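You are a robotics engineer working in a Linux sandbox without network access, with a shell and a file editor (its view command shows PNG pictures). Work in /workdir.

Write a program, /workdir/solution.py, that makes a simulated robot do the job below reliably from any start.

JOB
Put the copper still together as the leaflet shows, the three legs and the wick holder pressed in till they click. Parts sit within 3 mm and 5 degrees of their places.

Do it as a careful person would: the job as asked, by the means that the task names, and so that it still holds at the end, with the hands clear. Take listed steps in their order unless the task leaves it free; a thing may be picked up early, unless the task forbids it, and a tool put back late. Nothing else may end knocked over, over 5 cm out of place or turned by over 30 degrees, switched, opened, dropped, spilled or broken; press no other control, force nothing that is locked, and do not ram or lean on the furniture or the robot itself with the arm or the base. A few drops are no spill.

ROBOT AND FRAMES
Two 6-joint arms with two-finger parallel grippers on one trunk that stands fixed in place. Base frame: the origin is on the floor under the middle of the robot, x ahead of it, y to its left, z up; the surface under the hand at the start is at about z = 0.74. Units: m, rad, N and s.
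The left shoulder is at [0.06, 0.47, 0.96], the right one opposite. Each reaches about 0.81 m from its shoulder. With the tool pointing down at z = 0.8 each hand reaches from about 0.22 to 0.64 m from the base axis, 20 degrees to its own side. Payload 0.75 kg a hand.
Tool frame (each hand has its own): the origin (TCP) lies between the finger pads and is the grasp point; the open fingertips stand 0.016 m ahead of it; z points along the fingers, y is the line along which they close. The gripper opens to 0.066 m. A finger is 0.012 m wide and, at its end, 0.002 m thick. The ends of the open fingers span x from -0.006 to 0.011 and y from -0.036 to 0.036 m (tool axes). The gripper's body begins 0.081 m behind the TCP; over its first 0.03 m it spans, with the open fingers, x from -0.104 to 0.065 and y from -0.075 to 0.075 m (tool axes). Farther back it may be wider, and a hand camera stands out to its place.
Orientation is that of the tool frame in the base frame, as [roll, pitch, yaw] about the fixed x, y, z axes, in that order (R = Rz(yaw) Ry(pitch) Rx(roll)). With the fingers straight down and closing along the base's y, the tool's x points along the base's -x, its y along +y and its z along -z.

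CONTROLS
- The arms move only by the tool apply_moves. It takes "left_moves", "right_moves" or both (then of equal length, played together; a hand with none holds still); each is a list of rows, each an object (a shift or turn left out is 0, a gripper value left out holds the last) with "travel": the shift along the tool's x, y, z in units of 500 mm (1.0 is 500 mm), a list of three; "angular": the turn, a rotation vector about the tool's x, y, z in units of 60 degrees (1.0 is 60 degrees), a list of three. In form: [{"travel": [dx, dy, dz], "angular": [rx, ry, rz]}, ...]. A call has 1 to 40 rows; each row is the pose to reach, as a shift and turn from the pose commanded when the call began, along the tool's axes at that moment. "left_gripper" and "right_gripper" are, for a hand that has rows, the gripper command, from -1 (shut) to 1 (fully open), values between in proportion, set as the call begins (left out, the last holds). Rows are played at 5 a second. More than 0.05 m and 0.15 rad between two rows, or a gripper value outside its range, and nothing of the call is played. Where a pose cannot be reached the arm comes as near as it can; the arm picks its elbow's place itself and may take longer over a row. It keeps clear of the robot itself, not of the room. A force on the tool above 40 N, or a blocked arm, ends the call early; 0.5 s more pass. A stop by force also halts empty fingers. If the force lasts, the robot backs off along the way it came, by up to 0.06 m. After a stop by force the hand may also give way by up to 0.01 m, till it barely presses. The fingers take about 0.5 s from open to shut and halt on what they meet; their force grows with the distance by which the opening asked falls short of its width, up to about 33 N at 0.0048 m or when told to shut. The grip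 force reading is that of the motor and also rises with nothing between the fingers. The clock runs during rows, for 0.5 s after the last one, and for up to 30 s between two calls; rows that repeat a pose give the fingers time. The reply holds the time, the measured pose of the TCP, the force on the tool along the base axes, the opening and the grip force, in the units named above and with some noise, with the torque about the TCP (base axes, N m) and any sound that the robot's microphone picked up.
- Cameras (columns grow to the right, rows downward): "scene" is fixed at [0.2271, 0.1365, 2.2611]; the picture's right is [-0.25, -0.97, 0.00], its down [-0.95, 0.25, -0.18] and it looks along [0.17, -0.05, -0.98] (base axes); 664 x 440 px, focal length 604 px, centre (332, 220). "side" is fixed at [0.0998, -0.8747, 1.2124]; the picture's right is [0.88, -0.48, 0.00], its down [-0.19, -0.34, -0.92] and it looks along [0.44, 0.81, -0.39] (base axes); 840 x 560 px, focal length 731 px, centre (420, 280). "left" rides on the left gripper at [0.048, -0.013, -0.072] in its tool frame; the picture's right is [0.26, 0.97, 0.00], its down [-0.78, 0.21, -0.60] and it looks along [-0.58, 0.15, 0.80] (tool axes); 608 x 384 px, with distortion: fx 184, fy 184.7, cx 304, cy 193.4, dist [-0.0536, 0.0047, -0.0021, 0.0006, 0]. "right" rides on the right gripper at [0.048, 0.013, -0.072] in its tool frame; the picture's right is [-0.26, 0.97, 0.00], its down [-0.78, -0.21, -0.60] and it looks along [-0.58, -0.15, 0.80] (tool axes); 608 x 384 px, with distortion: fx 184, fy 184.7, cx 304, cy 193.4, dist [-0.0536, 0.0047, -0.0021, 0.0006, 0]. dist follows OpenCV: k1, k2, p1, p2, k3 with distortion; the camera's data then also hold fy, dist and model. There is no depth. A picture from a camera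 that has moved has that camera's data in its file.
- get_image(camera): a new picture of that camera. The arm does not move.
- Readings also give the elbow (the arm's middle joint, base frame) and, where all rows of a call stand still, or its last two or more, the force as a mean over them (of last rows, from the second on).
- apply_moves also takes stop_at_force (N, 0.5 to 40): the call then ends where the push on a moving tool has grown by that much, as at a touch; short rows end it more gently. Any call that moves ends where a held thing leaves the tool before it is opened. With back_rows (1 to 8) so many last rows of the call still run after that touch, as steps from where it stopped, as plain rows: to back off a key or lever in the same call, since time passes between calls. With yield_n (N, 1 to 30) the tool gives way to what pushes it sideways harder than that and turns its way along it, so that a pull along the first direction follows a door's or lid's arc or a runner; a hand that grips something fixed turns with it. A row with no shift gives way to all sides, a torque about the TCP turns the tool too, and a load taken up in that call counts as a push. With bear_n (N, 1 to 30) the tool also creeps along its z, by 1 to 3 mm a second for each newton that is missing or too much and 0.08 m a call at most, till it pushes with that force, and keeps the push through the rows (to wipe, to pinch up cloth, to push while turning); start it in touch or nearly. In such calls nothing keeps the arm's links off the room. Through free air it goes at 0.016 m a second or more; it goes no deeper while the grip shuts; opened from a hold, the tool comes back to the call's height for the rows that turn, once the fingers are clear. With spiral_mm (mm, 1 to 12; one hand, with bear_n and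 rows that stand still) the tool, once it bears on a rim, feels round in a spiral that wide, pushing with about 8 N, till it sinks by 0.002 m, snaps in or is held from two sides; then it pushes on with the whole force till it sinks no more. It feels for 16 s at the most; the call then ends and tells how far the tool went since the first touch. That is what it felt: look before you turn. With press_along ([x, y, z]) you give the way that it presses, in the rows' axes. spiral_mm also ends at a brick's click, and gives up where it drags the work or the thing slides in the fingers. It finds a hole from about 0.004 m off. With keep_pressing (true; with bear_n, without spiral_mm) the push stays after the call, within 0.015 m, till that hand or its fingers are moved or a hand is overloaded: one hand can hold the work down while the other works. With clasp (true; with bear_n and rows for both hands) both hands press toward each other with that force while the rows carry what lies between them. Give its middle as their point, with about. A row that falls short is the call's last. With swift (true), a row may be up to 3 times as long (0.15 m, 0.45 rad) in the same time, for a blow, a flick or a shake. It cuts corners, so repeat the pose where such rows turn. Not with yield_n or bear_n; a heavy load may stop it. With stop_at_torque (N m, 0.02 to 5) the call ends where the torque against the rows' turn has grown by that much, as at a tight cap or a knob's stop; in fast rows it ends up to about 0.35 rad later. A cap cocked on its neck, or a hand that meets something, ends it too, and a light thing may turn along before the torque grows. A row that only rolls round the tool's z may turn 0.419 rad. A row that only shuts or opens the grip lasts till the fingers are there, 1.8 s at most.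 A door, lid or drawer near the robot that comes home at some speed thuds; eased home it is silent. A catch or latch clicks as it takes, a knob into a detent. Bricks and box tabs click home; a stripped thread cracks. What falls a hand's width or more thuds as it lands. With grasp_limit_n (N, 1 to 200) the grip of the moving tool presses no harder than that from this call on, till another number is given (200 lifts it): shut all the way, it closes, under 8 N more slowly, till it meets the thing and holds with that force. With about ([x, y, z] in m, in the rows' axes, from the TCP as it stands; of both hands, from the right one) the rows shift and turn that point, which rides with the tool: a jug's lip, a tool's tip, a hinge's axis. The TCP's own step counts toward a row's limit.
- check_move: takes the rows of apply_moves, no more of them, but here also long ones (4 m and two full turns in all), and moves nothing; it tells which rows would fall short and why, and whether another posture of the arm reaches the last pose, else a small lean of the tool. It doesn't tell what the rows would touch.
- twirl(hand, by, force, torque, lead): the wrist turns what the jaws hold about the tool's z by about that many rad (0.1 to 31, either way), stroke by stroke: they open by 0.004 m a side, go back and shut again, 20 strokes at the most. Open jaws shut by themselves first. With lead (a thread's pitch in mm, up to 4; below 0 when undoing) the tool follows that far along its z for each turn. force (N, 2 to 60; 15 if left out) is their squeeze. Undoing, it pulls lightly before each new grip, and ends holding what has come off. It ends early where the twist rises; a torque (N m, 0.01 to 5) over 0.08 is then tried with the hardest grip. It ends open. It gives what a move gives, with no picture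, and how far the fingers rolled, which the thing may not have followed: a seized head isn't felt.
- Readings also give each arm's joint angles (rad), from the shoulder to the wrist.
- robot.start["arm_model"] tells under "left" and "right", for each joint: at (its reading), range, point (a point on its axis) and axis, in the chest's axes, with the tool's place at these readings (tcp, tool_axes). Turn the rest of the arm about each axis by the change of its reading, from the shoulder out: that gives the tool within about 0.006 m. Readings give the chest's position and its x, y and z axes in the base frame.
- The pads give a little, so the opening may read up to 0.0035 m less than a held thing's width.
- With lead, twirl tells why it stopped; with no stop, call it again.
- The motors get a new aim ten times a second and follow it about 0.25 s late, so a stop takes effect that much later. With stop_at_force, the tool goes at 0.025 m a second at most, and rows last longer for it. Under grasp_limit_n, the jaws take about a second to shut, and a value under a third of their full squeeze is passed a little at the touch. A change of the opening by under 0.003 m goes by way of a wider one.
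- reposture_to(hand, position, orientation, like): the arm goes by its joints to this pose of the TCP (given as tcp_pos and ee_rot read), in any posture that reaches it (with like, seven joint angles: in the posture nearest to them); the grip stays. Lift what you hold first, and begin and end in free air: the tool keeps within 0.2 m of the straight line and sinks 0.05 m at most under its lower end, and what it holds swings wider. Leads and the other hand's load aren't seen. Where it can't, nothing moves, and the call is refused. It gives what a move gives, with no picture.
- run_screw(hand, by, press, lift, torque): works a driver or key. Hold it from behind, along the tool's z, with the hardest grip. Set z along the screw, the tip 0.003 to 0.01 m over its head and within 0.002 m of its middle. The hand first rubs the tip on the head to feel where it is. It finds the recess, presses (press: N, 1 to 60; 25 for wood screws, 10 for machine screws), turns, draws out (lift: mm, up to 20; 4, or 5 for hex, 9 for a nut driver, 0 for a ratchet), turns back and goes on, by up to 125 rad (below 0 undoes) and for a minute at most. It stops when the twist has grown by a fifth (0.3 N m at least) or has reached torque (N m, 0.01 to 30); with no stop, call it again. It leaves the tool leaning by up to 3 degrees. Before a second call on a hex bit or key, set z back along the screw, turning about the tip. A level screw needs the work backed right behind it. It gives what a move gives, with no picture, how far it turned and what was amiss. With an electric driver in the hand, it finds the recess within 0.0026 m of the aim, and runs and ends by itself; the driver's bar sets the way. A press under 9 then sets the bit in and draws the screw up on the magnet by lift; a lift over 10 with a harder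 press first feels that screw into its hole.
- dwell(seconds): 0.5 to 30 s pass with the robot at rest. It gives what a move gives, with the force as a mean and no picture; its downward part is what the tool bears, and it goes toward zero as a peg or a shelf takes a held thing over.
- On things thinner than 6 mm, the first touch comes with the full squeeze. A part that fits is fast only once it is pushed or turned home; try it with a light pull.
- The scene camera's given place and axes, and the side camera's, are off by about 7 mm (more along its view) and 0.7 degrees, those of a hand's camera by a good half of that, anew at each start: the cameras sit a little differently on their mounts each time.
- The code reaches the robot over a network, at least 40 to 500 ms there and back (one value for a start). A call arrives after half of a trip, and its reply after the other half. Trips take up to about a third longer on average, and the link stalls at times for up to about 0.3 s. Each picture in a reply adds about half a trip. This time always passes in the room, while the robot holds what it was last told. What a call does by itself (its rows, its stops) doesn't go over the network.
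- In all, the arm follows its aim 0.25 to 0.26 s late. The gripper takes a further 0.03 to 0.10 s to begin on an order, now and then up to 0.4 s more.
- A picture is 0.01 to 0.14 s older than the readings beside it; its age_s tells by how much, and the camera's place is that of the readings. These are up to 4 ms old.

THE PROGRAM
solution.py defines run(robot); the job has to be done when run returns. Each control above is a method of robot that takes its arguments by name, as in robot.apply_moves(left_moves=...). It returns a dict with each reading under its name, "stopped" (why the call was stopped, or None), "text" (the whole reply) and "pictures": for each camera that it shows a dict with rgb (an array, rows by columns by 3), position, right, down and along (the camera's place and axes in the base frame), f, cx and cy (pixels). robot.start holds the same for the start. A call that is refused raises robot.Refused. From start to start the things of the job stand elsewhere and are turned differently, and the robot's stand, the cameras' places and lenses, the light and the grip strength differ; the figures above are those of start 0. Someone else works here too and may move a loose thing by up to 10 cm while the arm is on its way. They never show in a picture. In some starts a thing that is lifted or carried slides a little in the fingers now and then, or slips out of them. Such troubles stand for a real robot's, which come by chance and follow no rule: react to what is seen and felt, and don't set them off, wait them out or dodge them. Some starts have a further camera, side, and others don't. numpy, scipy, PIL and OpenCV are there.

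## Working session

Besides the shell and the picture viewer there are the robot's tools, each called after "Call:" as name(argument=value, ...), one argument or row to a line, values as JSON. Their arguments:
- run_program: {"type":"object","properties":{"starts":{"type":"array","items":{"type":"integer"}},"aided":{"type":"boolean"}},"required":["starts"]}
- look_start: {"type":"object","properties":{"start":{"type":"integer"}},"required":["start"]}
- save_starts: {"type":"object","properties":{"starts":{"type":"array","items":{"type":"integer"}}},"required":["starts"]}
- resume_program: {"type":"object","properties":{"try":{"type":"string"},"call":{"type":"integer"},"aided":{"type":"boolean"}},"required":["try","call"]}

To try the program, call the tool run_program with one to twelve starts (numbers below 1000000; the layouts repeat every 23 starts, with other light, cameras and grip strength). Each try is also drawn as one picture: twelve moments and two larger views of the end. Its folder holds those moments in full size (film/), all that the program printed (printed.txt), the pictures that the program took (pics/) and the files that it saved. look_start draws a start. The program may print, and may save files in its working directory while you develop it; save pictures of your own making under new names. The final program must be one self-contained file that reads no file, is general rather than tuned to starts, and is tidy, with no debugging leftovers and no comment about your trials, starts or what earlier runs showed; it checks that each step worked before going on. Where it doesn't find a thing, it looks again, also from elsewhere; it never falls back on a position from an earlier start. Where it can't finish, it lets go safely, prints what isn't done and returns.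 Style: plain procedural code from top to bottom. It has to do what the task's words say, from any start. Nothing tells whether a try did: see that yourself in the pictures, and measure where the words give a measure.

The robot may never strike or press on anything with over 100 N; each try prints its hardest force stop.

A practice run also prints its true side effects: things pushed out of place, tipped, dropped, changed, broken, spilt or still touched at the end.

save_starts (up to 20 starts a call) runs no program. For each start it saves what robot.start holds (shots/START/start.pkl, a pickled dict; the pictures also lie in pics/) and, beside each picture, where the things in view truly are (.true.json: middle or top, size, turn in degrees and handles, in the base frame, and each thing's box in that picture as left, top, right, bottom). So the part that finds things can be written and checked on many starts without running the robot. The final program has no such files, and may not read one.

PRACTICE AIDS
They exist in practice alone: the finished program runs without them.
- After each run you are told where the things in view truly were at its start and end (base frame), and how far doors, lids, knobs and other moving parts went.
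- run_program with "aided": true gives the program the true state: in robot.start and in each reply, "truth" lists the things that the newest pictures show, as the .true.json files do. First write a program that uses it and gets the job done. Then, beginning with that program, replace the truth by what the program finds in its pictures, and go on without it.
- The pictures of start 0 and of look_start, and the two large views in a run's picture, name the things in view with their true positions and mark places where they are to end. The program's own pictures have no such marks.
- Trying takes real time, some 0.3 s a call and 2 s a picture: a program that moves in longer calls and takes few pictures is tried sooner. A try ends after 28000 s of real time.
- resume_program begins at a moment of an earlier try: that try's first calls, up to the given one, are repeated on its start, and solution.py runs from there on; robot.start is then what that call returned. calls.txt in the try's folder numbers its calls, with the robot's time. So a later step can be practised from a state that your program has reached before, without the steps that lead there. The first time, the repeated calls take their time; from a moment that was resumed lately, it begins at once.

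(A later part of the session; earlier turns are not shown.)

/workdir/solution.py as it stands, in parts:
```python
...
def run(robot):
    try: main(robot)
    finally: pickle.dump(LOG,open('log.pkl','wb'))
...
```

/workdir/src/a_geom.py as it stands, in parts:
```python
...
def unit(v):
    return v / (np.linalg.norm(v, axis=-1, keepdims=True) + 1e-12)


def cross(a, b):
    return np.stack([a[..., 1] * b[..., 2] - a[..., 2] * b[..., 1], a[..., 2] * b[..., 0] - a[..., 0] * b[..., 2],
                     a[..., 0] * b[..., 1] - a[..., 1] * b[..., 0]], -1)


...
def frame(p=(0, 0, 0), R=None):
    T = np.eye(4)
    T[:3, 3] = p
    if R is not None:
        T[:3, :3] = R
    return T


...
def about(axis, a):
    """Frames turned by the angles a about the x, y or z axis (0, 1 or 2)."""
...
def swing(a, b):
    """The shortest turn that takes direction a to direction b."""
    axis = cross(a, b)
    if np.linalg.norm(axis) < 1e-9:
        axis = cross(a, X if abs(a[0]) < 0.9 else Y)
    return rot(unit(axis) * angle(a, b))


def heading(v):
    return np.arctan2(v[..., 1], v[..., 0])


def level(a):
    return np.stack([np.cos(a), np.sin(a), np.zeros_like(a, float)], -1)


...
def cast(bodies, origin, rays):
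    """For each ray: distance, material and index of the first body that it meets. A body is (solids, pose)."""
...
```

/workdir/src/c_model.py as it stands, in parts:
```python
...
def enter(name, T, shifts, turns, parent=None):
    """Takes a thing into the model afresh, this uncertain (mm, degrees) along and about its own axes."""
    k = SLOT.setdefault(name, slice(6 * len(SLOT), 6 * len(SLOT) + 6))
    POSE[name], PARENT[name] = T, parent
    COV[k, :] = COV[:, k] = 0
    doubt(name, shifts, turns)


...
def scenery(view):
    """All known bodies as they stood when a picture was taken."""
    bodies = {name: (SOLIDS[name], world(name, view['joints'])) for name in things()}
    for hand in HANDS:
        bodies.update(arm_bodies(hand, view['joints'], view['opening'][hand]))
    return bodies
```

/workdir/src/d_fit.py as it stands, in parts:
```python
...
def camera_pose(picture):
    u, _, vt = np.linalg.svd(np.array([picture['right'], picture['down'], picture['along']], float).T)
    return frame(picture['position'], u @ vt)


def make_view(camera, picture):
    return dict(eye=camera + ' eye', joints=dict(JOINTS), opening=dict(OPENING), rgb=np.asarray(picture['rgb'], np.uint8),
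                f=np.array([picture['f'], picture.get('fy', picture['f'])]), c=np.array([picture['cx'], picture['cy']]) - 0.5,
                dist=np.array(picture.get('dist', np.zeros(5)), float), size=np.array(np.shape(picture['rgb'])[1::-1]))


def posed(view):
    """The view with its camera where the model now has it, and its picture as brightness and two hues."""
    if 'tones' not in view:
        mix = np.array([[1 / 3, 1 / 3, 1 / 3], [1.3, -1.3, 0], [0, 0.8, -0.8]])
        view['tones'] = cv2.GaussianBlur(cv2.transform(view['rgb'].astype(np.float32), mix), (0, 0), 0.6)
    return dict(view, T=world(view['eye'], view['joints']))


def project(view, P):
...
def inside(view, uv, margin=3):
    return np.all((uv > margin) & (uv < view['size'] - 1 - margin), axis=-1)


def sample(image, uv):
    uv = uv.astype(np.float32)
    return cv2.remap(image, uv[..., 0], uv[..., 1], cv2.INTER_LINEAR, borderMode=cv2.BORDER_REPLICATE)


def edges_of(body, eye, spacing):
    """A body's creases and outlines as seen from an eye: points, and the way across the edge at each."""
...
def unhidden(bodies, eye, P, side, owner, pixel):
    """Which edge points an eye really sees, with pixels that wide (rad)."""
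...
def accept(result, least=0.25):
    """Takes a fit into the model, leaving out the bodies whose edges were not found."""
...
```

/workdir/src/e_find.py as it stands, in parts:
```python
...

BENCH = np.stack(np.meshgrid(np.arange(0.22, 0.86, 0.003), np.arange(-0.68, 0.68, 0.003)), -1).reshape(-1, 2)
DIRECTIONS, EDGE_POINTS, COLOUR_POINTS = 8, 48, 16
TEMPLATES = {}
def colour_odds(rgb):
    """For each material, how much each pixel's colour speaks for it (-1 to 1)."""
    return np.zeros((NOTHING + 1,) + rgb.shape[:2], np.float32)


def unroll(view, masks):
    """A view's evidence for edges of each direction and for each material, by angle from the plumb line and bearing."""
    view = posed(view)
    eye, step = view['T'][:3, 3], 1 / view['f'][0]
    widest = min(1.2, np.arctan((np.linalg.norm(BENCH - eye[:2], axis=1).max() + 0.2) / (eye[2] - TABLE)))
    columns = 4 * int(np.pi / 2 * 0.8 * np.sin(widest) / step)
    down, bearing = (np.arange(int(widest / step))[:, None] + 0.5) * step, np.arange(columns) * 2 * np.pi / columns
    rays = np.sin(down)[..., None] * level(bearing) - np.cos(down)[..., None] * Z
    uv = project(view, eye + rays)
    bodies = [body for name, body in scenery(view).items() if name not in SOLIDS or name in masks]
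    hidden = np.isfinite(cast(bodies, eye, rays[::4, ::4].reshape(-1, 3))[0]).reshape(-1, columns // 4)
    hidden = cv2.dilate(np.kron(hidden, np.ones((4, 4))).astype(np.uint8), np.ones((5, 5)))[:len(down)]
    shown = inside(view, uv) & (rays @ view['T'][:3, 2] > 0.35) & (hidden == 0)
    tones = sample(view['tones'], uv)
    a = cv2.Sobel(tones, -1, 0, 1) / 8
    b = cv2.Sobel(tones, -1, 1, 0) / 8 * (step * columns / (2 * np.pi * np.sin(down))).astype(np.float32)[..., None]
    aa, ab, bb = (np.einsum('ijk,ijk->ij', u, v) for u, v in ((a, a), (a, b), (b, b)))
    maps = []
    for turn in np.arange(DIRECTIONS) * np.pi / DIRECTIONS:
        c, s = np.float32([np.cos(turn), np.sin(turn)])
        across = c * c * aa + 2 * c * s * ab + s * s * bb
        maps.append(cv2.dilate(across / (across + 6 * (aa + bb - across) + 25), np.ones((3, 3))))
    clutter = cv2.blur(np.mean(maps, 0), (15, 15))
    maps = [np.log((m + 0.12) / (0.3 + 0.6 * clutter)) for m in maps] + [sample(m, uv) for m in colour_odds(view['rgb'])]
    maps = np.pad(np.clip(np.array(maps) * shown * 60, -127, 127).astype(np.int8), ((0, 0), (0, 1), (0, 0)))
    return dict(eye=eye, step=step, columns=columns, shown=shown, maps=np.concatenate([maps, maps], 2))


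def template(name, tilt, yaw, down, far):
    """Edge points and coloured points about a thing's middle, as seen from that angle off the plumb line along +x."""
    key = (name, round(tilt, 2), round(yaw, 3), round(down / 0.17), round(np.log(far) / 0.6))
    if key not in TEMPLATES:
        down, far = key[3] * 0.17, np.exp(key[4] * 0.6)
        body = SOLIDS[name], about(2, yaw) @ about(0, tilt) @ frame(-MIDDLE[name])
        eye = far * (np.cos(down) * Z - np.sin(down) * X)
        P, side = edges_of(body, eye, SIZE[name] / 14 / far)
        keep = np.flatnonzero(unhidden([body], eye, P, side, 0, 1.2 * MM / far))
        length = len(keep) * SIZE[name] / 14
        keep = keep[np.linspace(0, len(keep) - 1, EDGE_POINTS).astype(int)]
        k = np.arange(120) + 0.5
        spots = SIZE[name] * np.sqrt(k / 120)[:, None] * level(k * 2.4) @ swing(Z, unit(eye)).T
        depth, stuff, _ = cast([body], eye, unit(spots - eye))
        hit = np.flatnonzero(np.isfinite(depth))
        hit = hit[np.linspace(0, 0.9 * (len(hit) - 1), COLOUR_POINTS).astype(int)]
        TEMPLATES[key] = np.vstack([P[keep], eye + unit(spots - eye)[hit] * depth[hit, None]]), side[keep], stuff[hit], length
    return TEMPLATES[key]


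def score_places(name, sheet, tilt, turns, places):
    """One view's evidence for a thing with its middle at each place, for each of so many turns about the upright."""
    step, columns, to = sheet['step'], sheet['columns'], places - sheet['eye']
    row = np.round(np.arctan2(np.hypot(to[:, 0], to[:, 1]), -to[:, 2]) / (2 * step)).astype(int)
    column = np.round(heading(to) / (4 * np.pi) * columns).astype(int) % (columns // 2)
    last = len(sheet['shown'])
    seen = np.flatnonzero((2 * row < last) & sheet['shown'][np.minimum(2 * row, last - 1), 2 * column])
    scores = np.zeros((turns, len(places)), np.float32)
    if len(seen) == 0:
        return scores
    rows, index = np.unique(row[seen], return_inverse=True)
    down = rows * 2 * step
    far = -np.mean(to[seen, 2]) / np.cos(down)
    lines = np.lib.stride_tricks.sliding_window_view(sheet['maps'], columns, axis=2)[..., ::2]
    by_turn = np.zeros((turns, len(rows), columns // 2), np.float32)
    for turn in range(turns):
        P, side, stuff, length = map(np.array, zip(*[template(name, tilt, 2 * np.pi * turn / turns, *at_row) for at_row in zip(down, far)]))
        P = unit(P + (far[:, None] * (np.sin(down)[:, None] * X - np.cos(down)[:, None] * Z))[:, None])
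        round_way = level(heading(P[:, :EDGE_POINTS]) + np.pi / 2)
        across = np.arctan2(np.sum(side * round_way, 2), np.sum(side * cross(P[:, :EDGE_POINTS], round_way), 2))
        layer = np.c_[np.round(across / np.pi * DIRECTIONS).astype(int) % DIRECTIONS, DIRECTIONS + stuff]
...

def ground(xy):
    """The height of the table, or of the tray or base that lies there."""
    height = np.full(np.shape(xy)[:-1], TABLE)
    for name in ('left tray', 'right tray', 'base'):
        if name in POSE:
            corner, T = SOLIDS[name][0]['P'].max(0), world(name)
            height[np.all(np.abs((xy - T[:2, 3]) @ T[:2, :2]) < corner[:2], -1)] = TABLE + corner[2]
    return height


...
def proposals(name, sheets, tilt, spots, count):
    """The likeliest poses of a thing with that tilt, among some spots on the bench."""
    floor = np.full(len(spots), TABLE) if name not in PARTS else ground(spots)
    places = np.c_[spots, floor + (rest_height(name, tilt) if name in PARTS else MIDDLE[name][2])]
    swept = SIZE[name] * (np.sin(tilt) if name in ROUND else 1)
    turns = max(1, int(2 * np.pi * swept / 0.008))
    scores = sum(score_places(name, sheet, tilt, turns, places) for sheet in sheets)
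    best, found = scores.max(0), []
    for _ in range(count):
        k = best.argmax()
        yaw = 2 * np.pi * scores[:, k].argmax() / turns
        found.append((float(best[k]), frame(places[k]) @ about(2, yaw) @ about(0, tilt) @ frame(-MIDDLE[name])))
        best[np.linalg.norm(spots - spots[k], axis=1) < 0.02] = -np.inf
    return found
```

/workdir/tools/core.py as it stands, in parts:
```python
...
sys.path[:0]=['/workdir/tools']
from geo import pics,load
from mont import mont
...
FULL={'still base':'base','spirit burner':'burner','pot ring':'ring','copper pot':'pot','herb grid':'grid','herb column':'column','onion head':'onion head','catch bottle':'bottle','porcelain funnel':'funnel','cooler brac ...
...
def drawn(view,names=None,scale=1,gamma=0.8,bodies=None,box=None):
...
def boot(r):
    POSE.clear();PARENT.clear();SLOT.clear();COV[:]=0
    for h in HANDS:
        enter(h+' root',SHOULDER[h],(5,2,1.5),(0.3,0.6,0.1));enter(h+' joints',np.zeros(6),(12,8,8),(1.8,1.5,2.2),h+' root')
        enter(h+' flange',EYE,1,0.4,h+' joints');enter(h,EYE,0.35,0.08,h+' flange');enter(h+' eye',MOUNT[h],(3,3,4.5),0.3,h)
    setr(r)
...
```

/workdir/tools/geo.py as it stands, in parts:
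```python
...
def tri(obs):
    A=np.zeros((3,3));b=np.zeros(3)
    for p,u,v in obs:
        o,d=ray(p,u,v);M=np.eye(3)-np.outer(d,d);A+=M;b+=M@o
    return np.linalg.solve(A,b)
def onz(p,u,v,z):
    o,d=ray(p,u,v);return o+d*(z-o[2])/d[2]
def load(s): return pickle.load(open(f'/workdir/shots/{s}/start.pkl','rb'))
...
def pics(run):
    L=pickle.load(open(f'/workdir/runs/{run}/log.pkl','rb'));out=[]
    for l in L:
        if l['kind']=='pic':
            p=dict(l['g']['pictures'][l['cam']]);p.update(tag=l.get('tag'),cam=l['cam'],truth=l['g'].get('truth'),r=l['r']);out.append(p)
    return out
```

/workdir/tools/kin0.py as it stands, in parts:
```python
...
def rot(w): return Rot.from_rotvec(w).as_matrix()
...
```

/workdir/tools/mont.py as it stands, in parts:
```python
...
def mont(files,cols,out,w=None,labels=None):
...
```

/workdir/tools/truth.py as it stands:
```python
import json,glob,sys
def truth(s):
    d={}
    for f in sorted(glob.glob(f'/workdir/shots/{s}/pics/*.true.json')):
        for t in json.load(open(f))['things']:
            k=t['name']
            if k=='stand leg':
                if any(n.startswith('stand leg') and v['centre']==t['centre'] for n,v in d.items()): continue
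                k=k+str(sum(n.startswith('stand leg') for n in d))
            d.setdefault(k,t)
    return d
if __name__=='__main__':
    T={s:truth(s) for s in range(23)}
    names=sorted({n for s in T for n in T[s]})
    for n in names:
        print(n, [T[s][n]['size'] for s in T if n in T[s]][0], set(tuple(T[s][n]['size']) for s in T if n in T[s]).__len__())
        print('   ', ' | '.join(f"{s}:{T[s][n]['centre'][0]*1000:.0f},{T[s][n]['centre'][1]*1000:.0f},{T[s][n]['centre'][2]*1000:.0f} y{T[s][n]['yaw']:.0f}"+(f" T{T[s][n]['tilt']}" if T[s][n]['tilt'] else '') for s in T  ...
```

View /workdir/v/a.png

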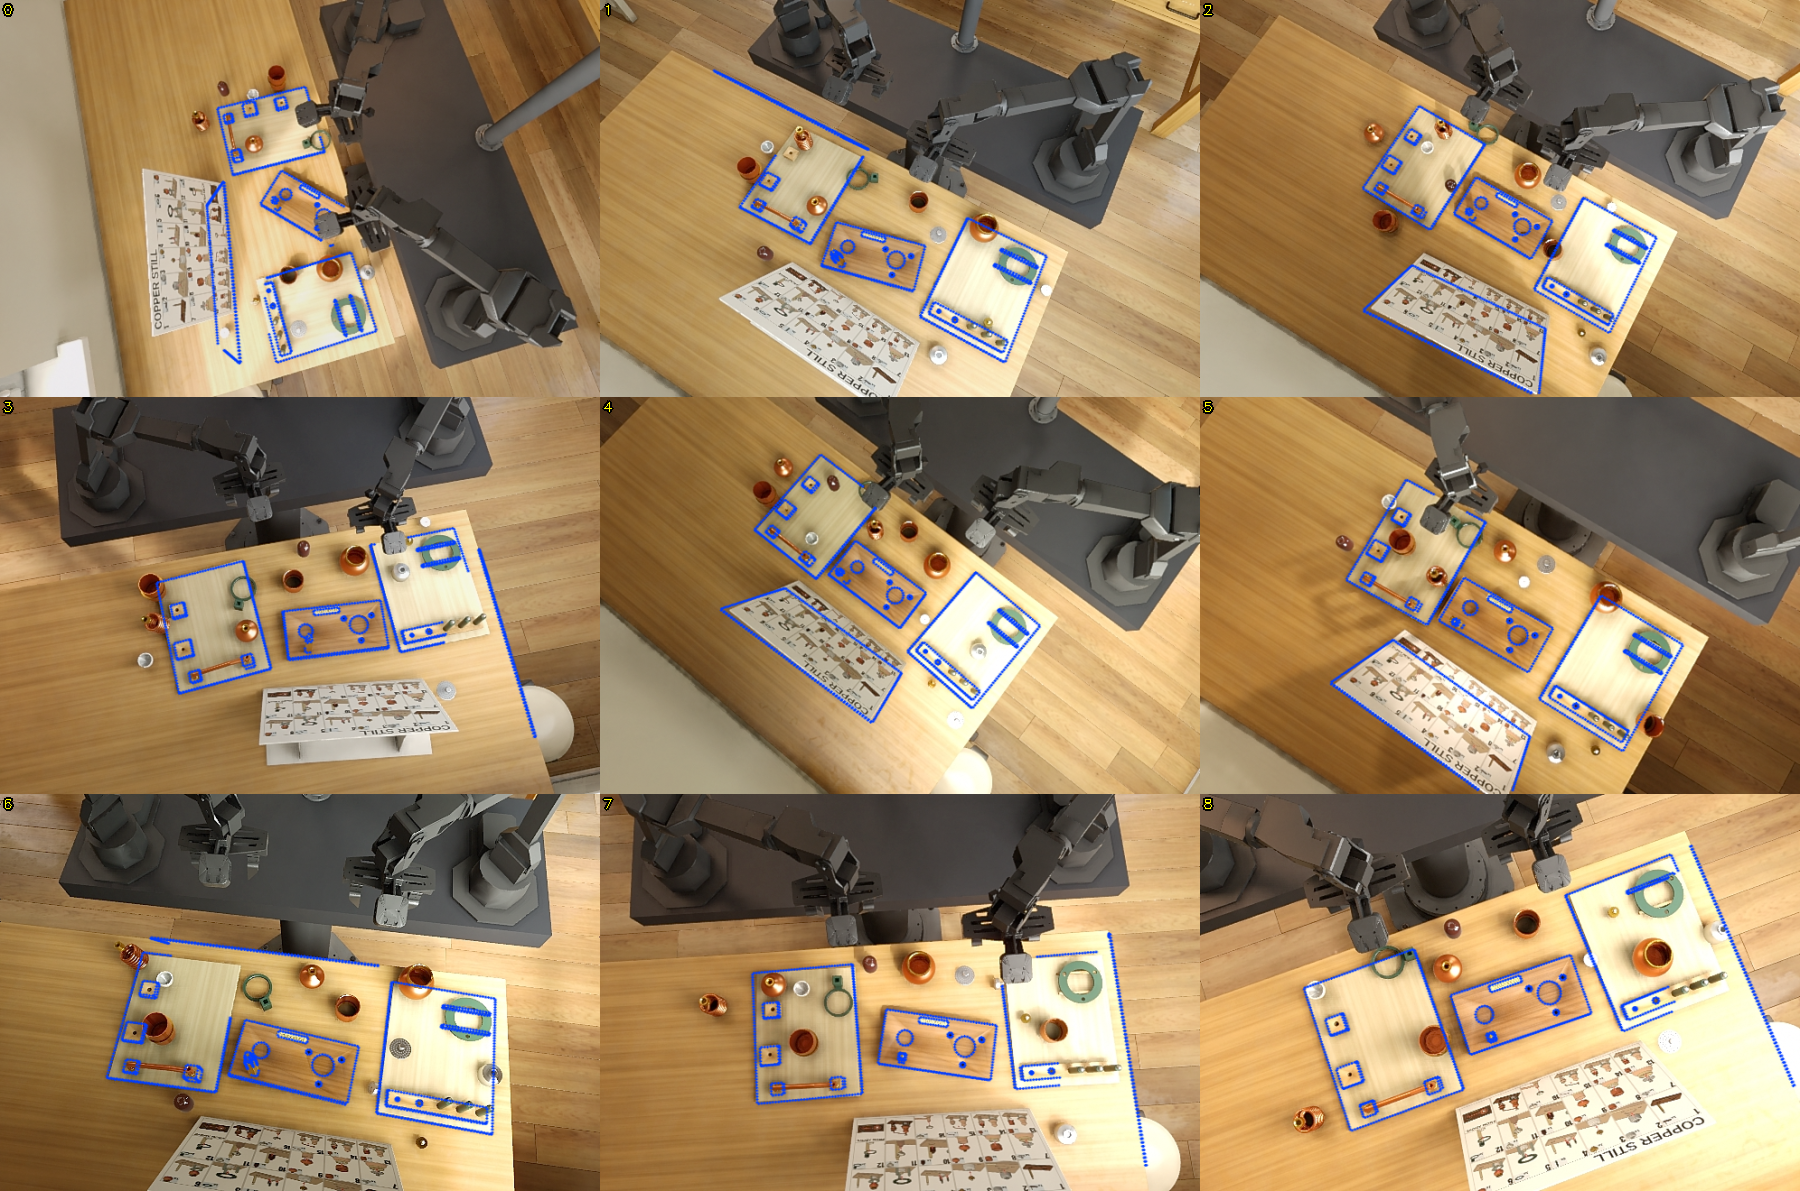

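View /workdir/start0/pics/000_side.png

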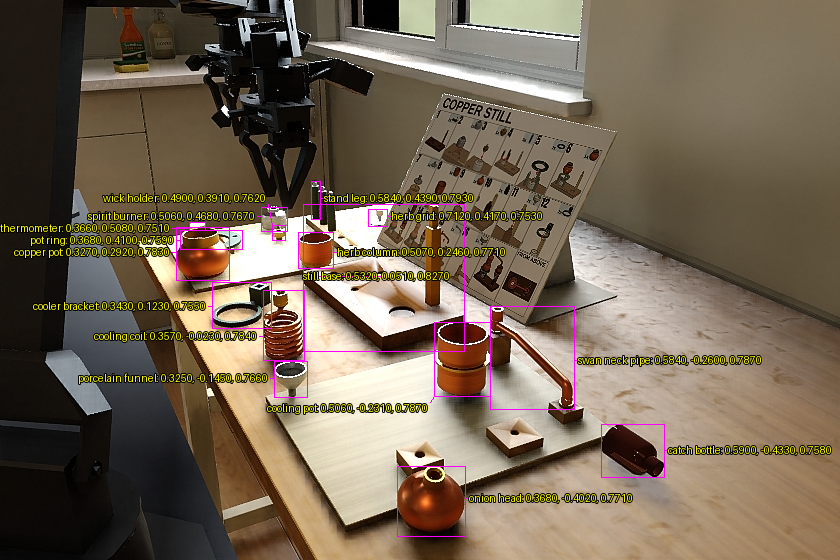

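```bash
cd /workdir; cat solution.py; ls tools/old; cat tools/mont.py; nproc; free -m
```

```text
import numpy as np, pickle, time, os
from scipy.spatial.transform import Rotation as Rot
J6=[0,1,3,4,5,6]
ARM={}
def rot(w): return Rot.from_rotvec(w).as_matrix()
def rlog(R): return Rot.from_matrix(R).as_rotvec()
def tf(R,p):
    T=np.eye(4);T[:3,:3]=R;T[:3,3]=p;return T
def init_arms(start):
    for h in ('left','right'):
        m=start['arm_model'][h]; c=np.array([0,0,0.96])
        ax=np.array(m['axis'])[J6]; ax/=np.linalg.norm(ax,axis=1)[:,None]
        ARM[h]=dict(at=np.array(m['at'])[J6],rng=np.array(m['range'])[J6],pt=np.array(m['point'])[J6]+c,ax=ax,
            T=tf(Rot.from_matrix(np.array(m['tool_axes']).T).as_matrix(),np.array(m['tcp'])+c))
def fk(h,q,jac=False):
    A=ARM[h];T=np.eye(4);ax=[];pt=[]
    for j in range(6):
        ax.append(T[:3,:3]@A['ax'][j]);pt.append(T[:3,:3]@A['pt'][j]+T[:3,3])
        R=rot(A['ax'][j]*(q[j]-A['at'][j]));T=T@tf(R,A['pt'][j]-R@A['pt'][j])
    T=T@A['T']
    if not jac: return T
    ax=np.array(ax);pt=np.array(pt)
    return T,np.vstack([np.cross(ax,T[:3,3]-pt).T,ax.T]),pt
def ik(h,T,q,n=60):
    q=np.array(q,float)
    for i in range(n):
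        F,J,_=fk(h,q,True);e=np.r_[T[:3,3]-F[:3,3],rlog(T[:3,:3]@F[:3,:3].T)]
        if np.abs(e).max()<1e-6:break
        d=np.linalg.solve(J.T@J+1e-5*np.eye(6),J.T@e);q+=d*min(1,0.3/np.abs(d).max())
        q=np.clip(q,ARM[h]['rng'][:,0],ARM[h]['rng'][:,1]);q[2]=max(q[2],0.2)
    return q,np.abs(e).max()
def pose(r,h): return tf(Rot.from_euler('xyz',r[h+'_ee_rot']).as_matrix(),r[h+'_tcp_pos'])
def joints(r,h): return np.array(r[h+'_joint angles'])[J6]
def orient(h,p,tilt,dyaw=0,roll=0):
    s=np.array([0.06,0.47 if h=='left' else -0.47]);az=np.arctan2(p[1]-s[1],p[0]-s[0])+np.radians(dyaw)
    return tf(rot([0,0,az])@rot([0,-np.radians(tilt),0])@np.diag([-1.,1,-1])@rot([0,0,np.radians(roll)]),p)
LOG=[];CMD={};S={}
def play(robot,h,Ts,tag='',**kw):
    I=np.linalg.inv(CMD[h]);rows=[]
    for T in Ts:
        D=I@T;rows.append(dict(travel=list(D[:3,3]/0.5),angular=list(rlog(D[:3,:3])/np.radians(60))))
    r=robot.apply_moves(**{h+'_moves':rows},**kw);CMD[h]=Ts[-1];S['r']=r
    LOG.append(dict(kind='move',h=h,cmd=Ts[-1],r=r,tag=tag))
    if r['stopped']:print('STOP',r['stopped'])
    return r
def line(T0,T):
    d=T[:3,3]-T0[:3,3];w=rlog(T[:3,:3]@T0[:3,:3].T)
    n=int(max(1,np.ceil(np.linalg.norm(d)/0.04),np.ceil(np.linalg.norm(w)/0.13)))
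    return [tf(rot(w*k/n)@T0[:3,:3],T0[:3,3]+d*k/n) for k in range(1,n+1)]
def go(robot,h,T,tag='',**kw): return play(robot,h,line(CMD[h],T)+[T],tag,**kw)
def snap(robot,c,tag=''):
    g=robot.get_image(camera=c);LOG.append(dict(kind='pic',cam=c,g=g,r=S['r'],tag=tag))
def run(robot):
    try: main(robot)
    finally: pickle.dump(LOG,open('log.pkl','wb'))
def grip(robot,h,w): play(robot,h,[CMD[h]]*4,'grip',**{h+'_gripper':w})
def main(robot):
    r=robot.start;init_arms(r);S['r']=r
    for h in ('left','right'): CMD[h]=pose(r,h)
    go(robot,'right',orient('right',[0.2,-0.65,1.1],0));go(robot,'left',orient('left',[0.2,0.65,1.1],0))
    snap(robot,'scene');snap(robot,'side')
    for h,s in (('left',1),('right',-1)):
        go(robot,h,orient(h,[0.42,0.4*s,0.95],0))
        for w in (1,0.3,-0.4,-1,1): grip(robot,h,w);snap(robot,h,f'fingers{w}')
    go(robot,'right',orient('right',[0.35,-0.25,1.0],60,40))
    for k,(roll,w) in enumerate(((0,1),(90,1),(90,-1),(135,1),(-45,1),(-90,0))):
        T=tf(rot([0,0,np.radians(-roll)])@np.diag([-1.,1,-1]),[0.4,0.05,0.97]);go(robot,'left',T);grip(robot,'left',w)
        go(robot,'right',orient('right',[0.36,-0.06,1.03],70,10));snap(robot,'right','other')
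    grip(robot,'left',1)
    go(robot,'right',orient('right',[0.3,-0.4,1.05],0));go(robot,'right',orient('right',[0.2,-0.65,1.1],0))
    rng=np.random.default_rng(int(r['left_tcp_pos'][0]*1e4))
    for h,s in (('left',1),('right',-1)):
        go(robot,h,orient(h,[0.35,0.35*s,1.0],0));n=0
        while n<26:
            p=[rng.uniform(0.33,0.66),s*rng.uniform(-0.05,0.45),rng.uniform(0.89,1.06)]
            if abs(p[1])<0.25: p[2]=max(p[2],0.95)
            T=orient(h,p,rng.uniform(-10,40),rng.uniform(-40,40),rng.uniform(-40,40))
            if not all(ik(h,W,ARM[h]['at'],30)[1]<1e-4 and (abs(W[1,3])>0.25 or W[2,3]>0.95) for W in line(CMD[h],T)): continue
            go(robot,h,T,'tour');snap(robot,h,'tour');n+=1
        T=CMD[h].copy();T[2,3]=1.0;T[0,3]-=0.05;go(robot,h,T);go(robot,h,orient(h,[0.3,0.45*s,1.1],0));go(robot,h,orient(h,[0.2,0.65*s,1.1],0))
a_geom.py
c_fit.py
exp1.py
exp2.py
exp3.py
exp4.py
exphead.py
shapes_dev.py
import sys,cv2,numpy as np
def mont(files,cols,out,w=None,labels=None):
    ims=[cv2.imread(f) if isinstance(f,str) else f for f in files]
    w=w or max(i.shape[1] for i in ims)
    ims=[cv2.resize(i,(w,int(i.shape[0]*w/i.shape[1])),interpolation=cv2.INTER_AREA if w<i.shape[1] else cv2.INTER_CUBIC) for i in ims]
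    h=max(i.shape[0] for i in ims)
    rows=(len(ims)+cols-1)//cols
    M=np.zeros((rows*h,cols*w,3),np.uint8)
    for k,i in enumerate(ims):
        l=labels[k] if labels else (files[k][-28:] if isinstance(files[k],str) else str(k))
        i=i.copy(); cv2.putText(i,str(l),(3,14),0,0.45,(0,0,0),3);cv2.putText(i,str(l),(3,14),0,0.45,(0,255,255),1)
        M[k//cols*h:k//cols*h+i.shape[0],k%cols*w:k%cols*w+w]=i
    cv2.imwrite(out,M)
if __name__=='__main__':
    mont(sys.argv[4:],int(sys.argv[2]),sys.argv[1],int(sys.argv[3]))
2
               total        used        free      shared  buff/cache   available
Mem:            3991         360        3500          13         349        3631
Swap:              0           0           0
```

```bash
cd /workdir; export OPENBLAS_NUM_THREADS=1
python3 - <<'E'
import re
s=open('src/e_find.py').read()
s=s.replace('''def unroll(view, masks):''','''def unroll(view, masks, coarse=1):''')
s=s.replace('''eye, step = view['T'][:3, 3], 1 / view['f'][0]
    widest''','''eye, step = view['T'][:3, 3], coarse / view['f'][0]
    widest''')
s=s.replace('''tones = sample(view['tones'], uv)
    a =''','''tones = sample(cv2.GaussianBlur(view['tones'], (0, 0), 0.5 * coarse - 0.4), uv)
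    a =''')
s=s.replace('''turns = max(1, int(2 * np.pi * swept / 0.008))''','''turns = max(1, int(2 * np.pi * swept / (0.008 if name in PARTS else 0.014)))''')
s=s.replace('''key = (name, round(tilt, 2), round(yaw, 3), round(down / 0.17), round(np.log(far) / 0.6))''','''key = (name, round(tilt, 2), round(yaw, 3), round(down / 0.17), round(np.log(far) / 0.7))''').replace("np.exp(key[4] * 0.6)","np.exp(key[4] * 0.7)")
open('src/e_find.py','w').write(s)
E
cat > tools/t1.py <<'E'
from core import *
import cProfile,pstats
ims=[]
def main():
  for s in map(int,sys.argv[1:]):
    r=load(s);boot(r);p=r['pictures']['scene'];enter('scene eye',camera_pose(p),(5,5,8),0.6);v=make_view('scene',p)
    t0=time.time();sh=unroll(v,(),2);print(s,'unroll',round(time.time()-t0,2),sh['maps'].shape,end=' ')
    for n in ('left tray','right tray','base','leaflet'):
        t0=time.time();c=proposals(n,[sh],0,BENCH[::3],3);print(n,[round(a,1) for a,_ in c],round(time.time()-t0,1),end='; ')
        enter(n,c[0][1],(8,8,0.2),(0.1,0.1,2))
    t0=time.time();f=accept(fit([v],['left tray','right tray','base'],(6,4,3)));print({k:round(m,2) for k,m in f['match'].items()},round(time.time()-t0,2))
    ims.append(drawn(v))
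cProfile.run('main()','/tmp/prof');pstats.Stats('/tmp/prof').sort_stats('tottime').print_stats(6)
mont(ims,2,'v/a.png',664)
E
python3 tools/t1.py 1 6 11 20 | grep -v '^$' | cut -c1-260
```

```text
1 unroll 0.26 (19, 154, 1376) left tray [7.0, 6.2, 6.1] 3.7; right tray [7.7, 6.7, 6.4] 3.3; base [6.0, 5.7, 4.8] 4.6; leaflet [7.5, 7.2, 7.0] 3.9; {'base': 0.38, 'left tray': 0.29, 'right tray': 0.64} 0.1
6 unroll 0.14 (19, 210, 1936) left tray [8.3, 7.4, 6.7] 3.3; right tray [9.7, 8.6, 6.5] 2.3; base [10.3, 6.1, 5.2] 3.0; leaflet [9.3, 9.0, 9.0] 3.8; {'base': 0.75, 'left tray': 0.63, 'right tray': 0.68} 0.1
11 unroll 0.1 (19, 180, 1656) left tray [8.3, 7.0, 6.8] 0.5; right tray [6.5, 6.4, 6.3] 0.4; base [7.6, 5.9, 5.7] 0.4; leaflet [8.7, 7.1, 6.7] 2.2; {'base': 0.7, 'left tray': 0.63, 'right tray': 0.22} 0.1
20 unroll 0.1 (19, 187, 1720) left tray [7.7, 7.2, 6.9] 0.6; right tray [10.2, 5.7, 5.4] 0.5; base [8.7, 6.6, 6.0] 0.5; leaflet [8.3, 7.9, 7.4] 1.3; {'base': 0.69, 'left tray': 0.76, 'right tray': 0.77} 0.1
Mon Dec 21 17:42:20 2026    /tmp/prof
         6403876 function calls (6391564 primitive calls) in 35.635 seconds
   Ordered by: internal time
   List reduced from 310 to 6 due to restriction <6>
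   ncalls  tottime  percall  cumtime  percall filename:lineno(function)
       16   12.601    0.788   34.189    2.137 /workdir/src/e_find.py:65(score_places)
   201246    3.007    0.000    3.007    0.000 {method 'reduce' of 'numpy.ufunc' objects}
    18812    2.485    0.000    7.549    0.000 /workdir/src/a_geom.py:261(outline)
     7656    1.486    0.000    4.307    0.001 /workdir/src/a_geom.py:236(cast)
    26318    1.406    0.000    2.282    0.000 /workdir/src/a_geom.py:180(pierce)
```

```bash
cd /workdir; export OPENBLAS_NUM_THREADS=1
python3 - <<'E'
s=open('src/e_find.py').read()
s=s.replace('''def unroll(view, masks, coarse=1):''','''def unroll(view, masks):''').replace("coarse / view['f'][0]","1 / view['f'][0]").replace("sample(cv2.GaussianBlur(view['tones'], (0, 0), 0.5 * coarse - 0.4), uv)","sample(view['tones'], uv)")
s=s.replace('''    return dict(eye=eye, step=step, columns=columns, shown=shown, maps=np.concatenate([maps, maps], 2))''','''    maps = np.tile(np.stack([maps[..., ::2], maps[..., 1::2]]), 2)
    return dict(eye=eye, step=step, columns=columns, shown=shown, maps=np.lib.stride_tricks.sliding_window_view(maps, columns // 2, 3))''')
a=s.index('def template(');b=s.index('def ground(')
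s=s[:a]+'''def template(name, tilt, yaw, down, far):
    """Edge points and coloured points about a thing's middle, as seen from that angle off the plumb line along +x."""
    key = (name, round(tilt, 2), round(yaw, 2), round(down, 2), round(far, 2))
    if key not in TEMPLATES:
        body = SOLIDS[name], about(2, yaw) @ about(0, tilt) @ frame(-MIDDLE[name])
        eye = far * (np.cos(down) * Z - np.sin(down) * X)
        P, side = edges_of(body, eye, SIZE[name] / 14 / far)
        keep = np.flatnonzero(unhidden([body], eye, P, side, 0, 1.2 * MM / far))
        length = len(keep) * SIZE[name] / 14
        keep = keep[np.linspace(0, len(keep) - 1, EDGE_POINTS).astype(int)]
        k = np.arange(120) + 0.5
        spots = SIZE[name] * np.sqrt(k / 120)[:, None] * level(k * 2.4) @ swing(Z, unit(eye)).T
        depth, stuff, _ = cast([body], eye, unit(spots - eye))
        hit = np.flatnonzero(np.isfinite(depth))
        hit = hit[np.linspace(0, 0.9 * (len(hit) - 1), COLOUR_POINTS).astype(int)]
        TEMPLATES[key] = np.vstack([P[keep], eye + unit(spots - eye)[hit] * depth[hit, None]]), side[keep], stuff[hit], length
    return TEMPLATES[key]


def score_places(name, sheet, tilt, turns, places):
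    """One view's evidence for a thing with its middle at each place, for each of so many turns about the upright."""
    step, columns, to = sheet['step'], sheet['columns'], places - sheet['eye']
    row = np.round(np.arctan2(np.hypot(to[:, 0], to[:, 1]), -to[:, 2]) / (2 * step)).astype(int)
    column = np.round(heading(to) / (4 * np.pi) * columns).astype(int) % (columns // 2)
    last = len(sheet['shown'])
    seen = np.flatnonzero((2 * row < last) & sheet['shown'][np.minimum(2 * row, last - 1), 2 * column])
    scores = np.zeros((turns, len(places)), np.float32)
    if len(seen) == 0:
        return scores
    rows, index = np.unique(row[seen], return_inverse=True)
    down = rows * 2 * step
    far = -np.mean(to[seen, 2]) / np.cos(down)
    sights, sight = np.unique(np.c_[np.round(down / 0.17) * 0.17, 2 ** np.round(np.log2(far))], axis=0, return_inverse=True)
    middles = (far[:, None] * (np.sin(down)[:, None] * X - np.cos(down)[:, None] * Z))[:, None]
    ahead = np.round(heading(to[seen]) / (2 * np.pi) * turns).astype(int)
    for turn in range(turns):
        yaw = 2 * np.pi * turn / turns
        near = round(yaw / np.pi * 6) * np.pi / 6
        P, side, stuff, length = (np.array(a)[sight] for a in zip(*[template(name, tilt, near, *s) for s in sights]))
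        R = rot(Z * (yaw - near))
        P, side = unit(P @ R.T + middles), side @ R.T
        round_way = level(heading(P[:, :EDGE_POINTS]) + np.pi / 2)
        across = np.arctan2(np.sum(side * round_way, 2), np.sum(side * cross(P[:, :EDGE_POINTS], round_way), 2))
        layer = np.c_[np.round(across / np.pi * DIRECTIONS).astype(int) % DIRECTIONS, DIRECTIONS + stuff]
        shift = np.round(heading(P) / (2 * np.pi) * columns).astype(int) % columns
        found = sheet['maps'][shift % 2, layer, np.minimum(np.arccos(-P[..., 2]) / step, last).astype(int), shift // 2]
        total = found[:, :EDGE_POINTS].sum(1, np.int16) + found[:, EDGE_POINTS:].sum(1, np.int16) * (EDGE_POINTS // COLOUR_POINTS)
        count = length / far / step / 2.5
        scores[(turn + ahead) % turns, seen] = total[index, column[seen]] * (count / (4 + count / 30) / 60 / EDGE_POINTS)[index]
    return scores


'''+s[b:]
s=s.replace("(0.008 if name in PARTS else 0.014)","(0.008 if name in PARTS else 0.011)")
open('src/e_find.py','w').write(s)
E
sed -i 's/unroll(v,(),2)/unroll(v,())/; s/BENCH\[::3\]/BENCH/' tools/t1.py
python3 tools/t1.py 1 6 11 20 | grep -v '^$' | cut -c1-260
```

```text
1 unroll 6.28 (2, 19, 307, 689, 688) left tray [9.7, 6.3, 6.1] 1.5; right tray [11.1, 6.2, 6.0] 2.4; base [7.6, 6.2, 5.2] 2.9; leaflet [9.3, 8.6, 8.5] 7.6; {'base': 0.53, 'left tray': 0.58, 'right tray': 0.63} 0.12
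6 unroll 7.72 (2, 19, 420, 971, 970) left tray [12.5, 5.7, 5.6] 1.8; right tray [12.3, 7.8, 6.4] 1.6; base [12.5, 5.9, 5.8] 1.8; leaflet [14.7, 14.7, 14.7] 4.6; {'base': 0.75, 'left tray': 0.64, 'right tray': 0.67} 0.13
11 unroll 1.64 (2, 19, 359, 829, 828) left tray [10.8, 6.7, 6.7] 1.4; right tray [11.1, 7.5, 5.9] 1.0; base [13.2, 6.3, 6.3] 1.2; leaflet [11.0, 7.9, 7.7] 5.1; {'base': 0.7, 'left tray': 0.65, 'right tray': 0.67} 0.12
20 unroll 2.68 (2, 19, 374, 861, 860) left tray [10.6, 7.5, 7.1] 1.3; right tray [14.7, 7.4, 7.0] 1.2; base [12.7, 6.5, 6.1] 1.3; leaflet [13.3, 12.2, 11.4] 4.2; {'base': 0.7, 'left tray': 0.78, 'right tray': 0.77} 0.16
Mon Dec 21 17:43:55 2026    /tmp/prof
         1194950 function calls (1192558 primitive calls) in 59.933 seconds
   Ordered by: internal time
   List reduced from 328 to 6 due to restriction <6>
   ncalls  tottime  percall  cumtime  percall filename:lineno(function)
       16   14.730    0.921   26.803    1.675 /workdir/src/e_find.py:65(score_places)
       16   13.668    0.854   40.472    2.529 {built-in method builtins.sum}
        4    8.464    2.116   18.321    4.580 /workdir/src/e_find.py:17(unroll)
    40146    7.560    0.000    7.560    0.000 {method 'reduce' of 'numpy.ufunc' objects}
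    59030    4.684    0.000    4.684    0.000 {built-in method numpy.array}
       84    1.938    0.023    1.938    0.023 {remap}
```

```bash
cd /workdir; export OPENBLAS_NUM_THREADS=1
python3 - <<'E'
s=open('src/e_find.py').read()
s=s.replace("np.arange(0.22, 0.86, 0.003), np.arange(-0.68, 0.68, 0.003)","np.arange(0.22, 0.86, 0.0035), np.arange(-0.68, 0.68, 0.0035)")
a=s.index('def unroll(');b=s.index('def template(')
s=s[:a]+'''def unroll(view, masks):
    """A view's evidence for edges of each direction and for each material, by angle from the plumb line and bearing."""
    view = posed(view)
    eye, step = view['T'][:3, 3], 1 / view['f'][0]
    widest = min(1.2, np.arctan((np.linalg.norm(BENCH - eye[:2], axis=1).max() + 0.1) / (eye[2] - TABLE)))
    rows, columns = 4 * int(widest / step / 4), 4 * int(np.pi / 2 * 0.75 * np.sin(widest) / step)
    down, bearing = np.arange(-2, rows + 4, 4)[:, None, None] * step, np.arange(-2.5, columns + 4, 4) * 2 * np.pi / columns
    rays = np.sin(down) * level(bearing) - np.cos(down) * Z
    bodies = [body for name, body in scenery(view).items() if name not in SOLIDS or name in masks]
    hidden = np.isfinite(cast(bodies, eye, rays.reshape(-1, 3))[0]).reshape(rays.shape[:2]) | (rays @ view['T'][:3, 2] < 0.35)
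    grid = cv2.resize(np.dstack([project(view, eye + rays), hidden]).astype(np.float32), None, fx=4, fy=4)[4:-4, 4:-4]
    shown = inside(view, grid[..., :2]) & (grid[..., 2] == 0)
    tones = sample(view['tones'], grid)
    a = cv2.Sobel(tones, -1, 0, 1, scale=1 / 8)
    b = cv2.Sobel(tones, -1, 1, 0) * np.float32(step * columns / 16 / np.pi / np.sin((np.arange(rows) + 0.5) * step))[:, None, None]
    aa, ab, bb = (np.einsum('ijk,ijk->ij', u, v) for u, v in ((a, a), (a, b), (b, b)))
    edges = []
    for turn in np.arange(DIRECTIONS) * np.pi / DIRECTIONS:
        c, s = np.float32([np.cos(turn), np.sin(turn)])
        across = c * c * aa + 2 * c * s * ab + s * s * bb
        edges.append(cv2.dilate(across / (across + 6 * (aa + bb - across) + 25), np.ones((3, 3))))
    clutter = 0.3 + 0.6 * cv2.blur(sum(edges) / DIRECTIONS, (15, 15))
    odds, maps = colour_odds(view['rgb']), np.zeros((2, DIRECTIONS + NOTHING + 1, rows + 1, columns), np.int8)
    for k in range(DIRECTIONS + len(odds)):
        layer = 60 * shown.astype(np.float32) * (np.log((edges[k] + 0.12) / clutter) if k < DIRECTIONS else sample(odds[k - DIRECTIONS], grid))
        maps[0, k, :-1], maps[1, k, :-1] = np.tile(layer[:, ::2], 2), np.tile(layer[:, 1::2], 2)
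    return dict(eye=eye, step=step, columns=columns, shown=shown, maps=np.lib.stride_tricks.sliding_window_view(maps, columns // 2, 3))


'''+s[b:]
s=s.replace('''def score_places(name, sheet, tilt, turns, places):
    """One view's evidence for a thing with its middle at each place, for each of so many turns about the upright."""
    step, columns, to = sheet['step'], sheet['columns'], places - sheet['eye']''','''def add_scores(scores, name, sheet, tilt, places):
    """Adds one view's evidence for a thing with its middle at each place, for each of its turns about the upright."""
    step, columns, turns, to = sheet['step'], sheet['columns'], len(scores), places - sheet['eye']''')
s=s.replace('''    scores = np.zeros((turns, len(places)), np.float32)
    if len(seen) == 0:
        return scores
''','''    if len(seen) == 0:
        return
''').replace('''scores[(turn + ahead) % turns, seen] = total[index, column[seen]] * (count / (4 + count / 30) / 60 / EDGE_POINTS)[index]
    return scores
''','''scores[(turn + ahead) % turns, seen] += total[index, column[seen]] * (count / (4 + count / 30) / 60 / EDGE_POINTS)[index]
''').replace('''    scores = sum(score_places(name, sheet, tilt, turns, places) for sheet in sheets)
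''','''    scores = np.zeros((turns, len(places)), np.float32)
    for sheet in sheets:
        add_scores(scores, name, sheet, tilt, places)
''').replace("return np.zeros((NOTHING + 1,) + rgb.shape[:2], np.float32)","return np.zeros((NOTHING,) + rgb.shape[:2], np.float32)")
open('src/e_find.py','w').write(s)
s=open('tools/core.py').read()
s=s.replace("from geo import","import ctypes;_c=ctypes.CDLL(None);_c.mallopt(-3,1<<25);_c.mallopt(-1,1<<28)\nfrom geo import",1)
open('tools/core.py','w').write(s)
E
time python3 tools/t1.py 1 6 11 20 | grep -v '^$' | cut -c1-260
```

```text
1 unroll 0.55 (2, 19, 289, 619, 618) left tray [9.6, 5.8, 5.6] 1.8; right tray [11.2, 6.5, 6.4] 1.4; base [7.7, 5.8, 5.4] 1.5; leaflet [9.4, 8.4, 8.3] 2.2; {'base': 0.53, 'left tray': 0.58, 'right tray': 0.64} 0.13
6 unroll 0.7 (2, 19, 393, 863, 862) left tray [12.0, 5.9, 5.8] 1.6; right tray [12.5, 7.9, 6.9] 2.8; base [12.9, 6.5, 5.7] 1.6; leaflet [14.8, 14.7, 14.6] 2.4; {'base': 0.75, 'left tray': 0.65, 'right tray': 0.67} 0.12
11 unroll 0.28 (2, 19, 333, 731, 730) left tray [11.2, 6.7, 6.6] 1.2; right tray [11.3, 7.4, 6.2] 1.2; base [13.0, 6.3, 6.2] 1.4; leaflet [11.7, 7.6, 7.6] 1.8; {'base': 0.7, 'left tray': 0.65, 'right tray': 0.67} 0.1
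20 unroll 0.24 (2, 19, 345, 759, 758) left tray [10.4, 7.1, 6.8] 1.0; right tray [14.7, 7.1, 6.7] 1.0; base [12.7, 6.7, 5.9] 1.6; leaflet [13.3, 12.5, 11.3] 1.7; {'base': 0.7, 'left tray': 0.78, 'right tray': 0.77} 0.24
Mon Dec 21 17:44:56 2026    /tmp/prof
         1188267 function calls (1185875 primitive calls) in 28.565 seconds
   Ordered by: internal time
   List reduced from 317 to 6 due to restriction <6>
   ncalls  tottime  percall  cumtime  percall filename:lineno(function)
       16   13.770    0.861   25.547    1.597 /workdir/src/e_find.py:65(add_scores)
    39772    6.932    0.000    6.932    0.000 {method 'reduce' of 'numpy.ufunc' objects}
        4    0.667    0.167    1.770    0.443 /workdir/src/e_find.py:17(unroll)
       80    0.563    0.007    0.563    0.007 {remap}
     2510    0.470    0.000    0.652    0.000 /workdir/src/a_geom.py:105(level)
     3028    0.462    0.000    1.317    0.000 /workdir/src/a_geom.py:261(outline)
real	0m29.599s
user	0m24.257s
sys	0m1.564s
```

```bash
cd /workdir; export OPENBLAS_NUM_THREADS=1
cat > tools/t2.py <<'E'
from core import *
from truth import truth
for s in (6,8,11,0):
    t=truth(s);print(s,[(k,v['centre'],v['size'],v['yaw']) for k,v in t.items() if k not in FULL and not k.startswith('stand')])
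for run in ('009_start6','009_start8'):
    P=pics(run);print(run,[ (p['cam'][0],p['tag']) for p in P[:20]],len(P))
cv2.imwrite('v/a.png',np.hstack([cv2.resize(pics('009_start6')[0]['rgb'][...,::-1],None,fx=560/440,fy=560/440),pics('009_start6')[1]['rgb'][...,::-1]]))
E
python3 tools/t2.py
```

```text
6 []
8 []
11 []
0 []
009_start6 [('s', ''), ('s', ''), ('l', 'fingers1'), ('l', 'fingers0.3'), ('l', 'fingers-0.4'), ('l', 'fingers-1'), ('l', 'fingers1'), ('r', 'fingers1'), ('r', 'fingers0.3'), ('r', 'fingers-0.4'), ('r', 'fingers-1'), ('r', 'fingers1'), ('r', 'other'), ('r', 'other'), ('r', 'other'), ('r', 'other'), ('r', 'other'), ('r', 'other'), ('l', 'tour'), ('l', 'tour')] 70
009_start8 [('s', ''), ('s', ''), ('l', 'fingers1'), ('l', 'fingers0.3'), ('l', 'fingers-0.4'), ('l', 'fingers-1'), ('l', 'fingers1'), ('r', 'fingers1'), ('r', 'fingers0.3'), ('r', 'fingers-0.4'), ('r', 'fingers-1'), ('r', 'fingers1'), ('r', 'other'), ('r', 'other'), ('r', 'other'), ('r', 'other'), ('r', 'other'), ('r', 'other'), ('l', 'tour'), ('l', 'tour')] 70
```

View /workdir/v/a.png

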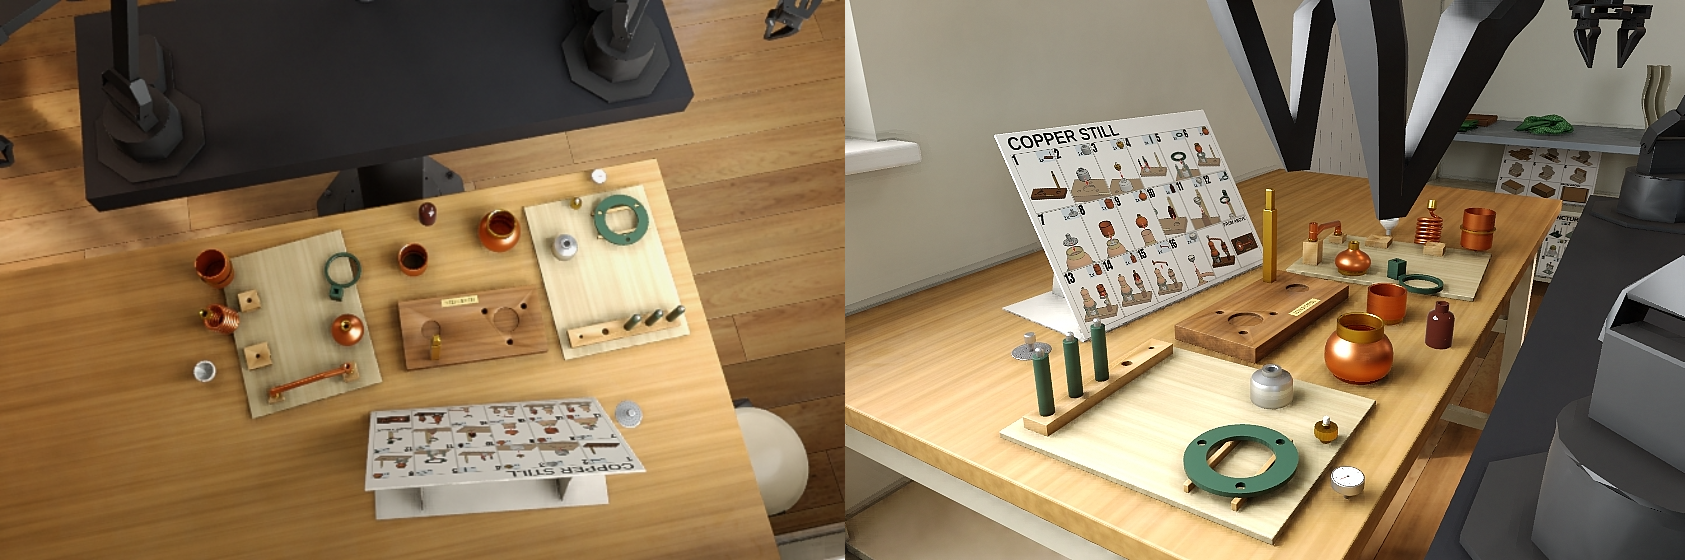

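```bash
cd /workdir; export OPENBLAS_NUM_THREADS=1
cat > tools/t2.py <<'E'
from core import *
from geo import tri,onz
P=pics('009_start6');a,b=P[:2];k=440/560
TL=tri([(a,648*k,472*k),(b,148,135)]);TR=tri([(a,364*k,490*k),(b,358,111)]);BL=tri([(a,598*k,396*k),(b,237,338)]);F=tri([(a,609*k,504*k),(b,158,304)])
BR=onz(a,372*k,411*k,BL[2]);F2=onz(a,376*k,519*k,F[2])
ex=unit(TL-TR);ex[2]=0;ey=cross(Z,-ex);o=(BL+BR)/2
for n,p in zip('TL TR BL BR F F2'.split(),(TL,TR,BL,BR,F,F2)): print(n,p*1000,np.array([(p-o)@-ex,(p-o)@ey,p[2]-TABLE])*1000)
E
python3 tools/t2.py
```

```text
TL [ 860.41  262.86 1004.81] [-210.57  156.13  264.81]
TR [ 809.16 -160.56  998.7 ] [215.89 156.13 258.7 ]
BL [707.13 285.45 751.49] [-214.58    1.26   11.49]
BR [ 653.06 -140.35  751.49] [214.58  -1.26  11.49]
F [899.04 254.73 749.7 ] [-207.15  195.44    9.7 ]
F2 [ 844.76 -165.33  749.7 ] [216.34 192.04   9.7 ]
```

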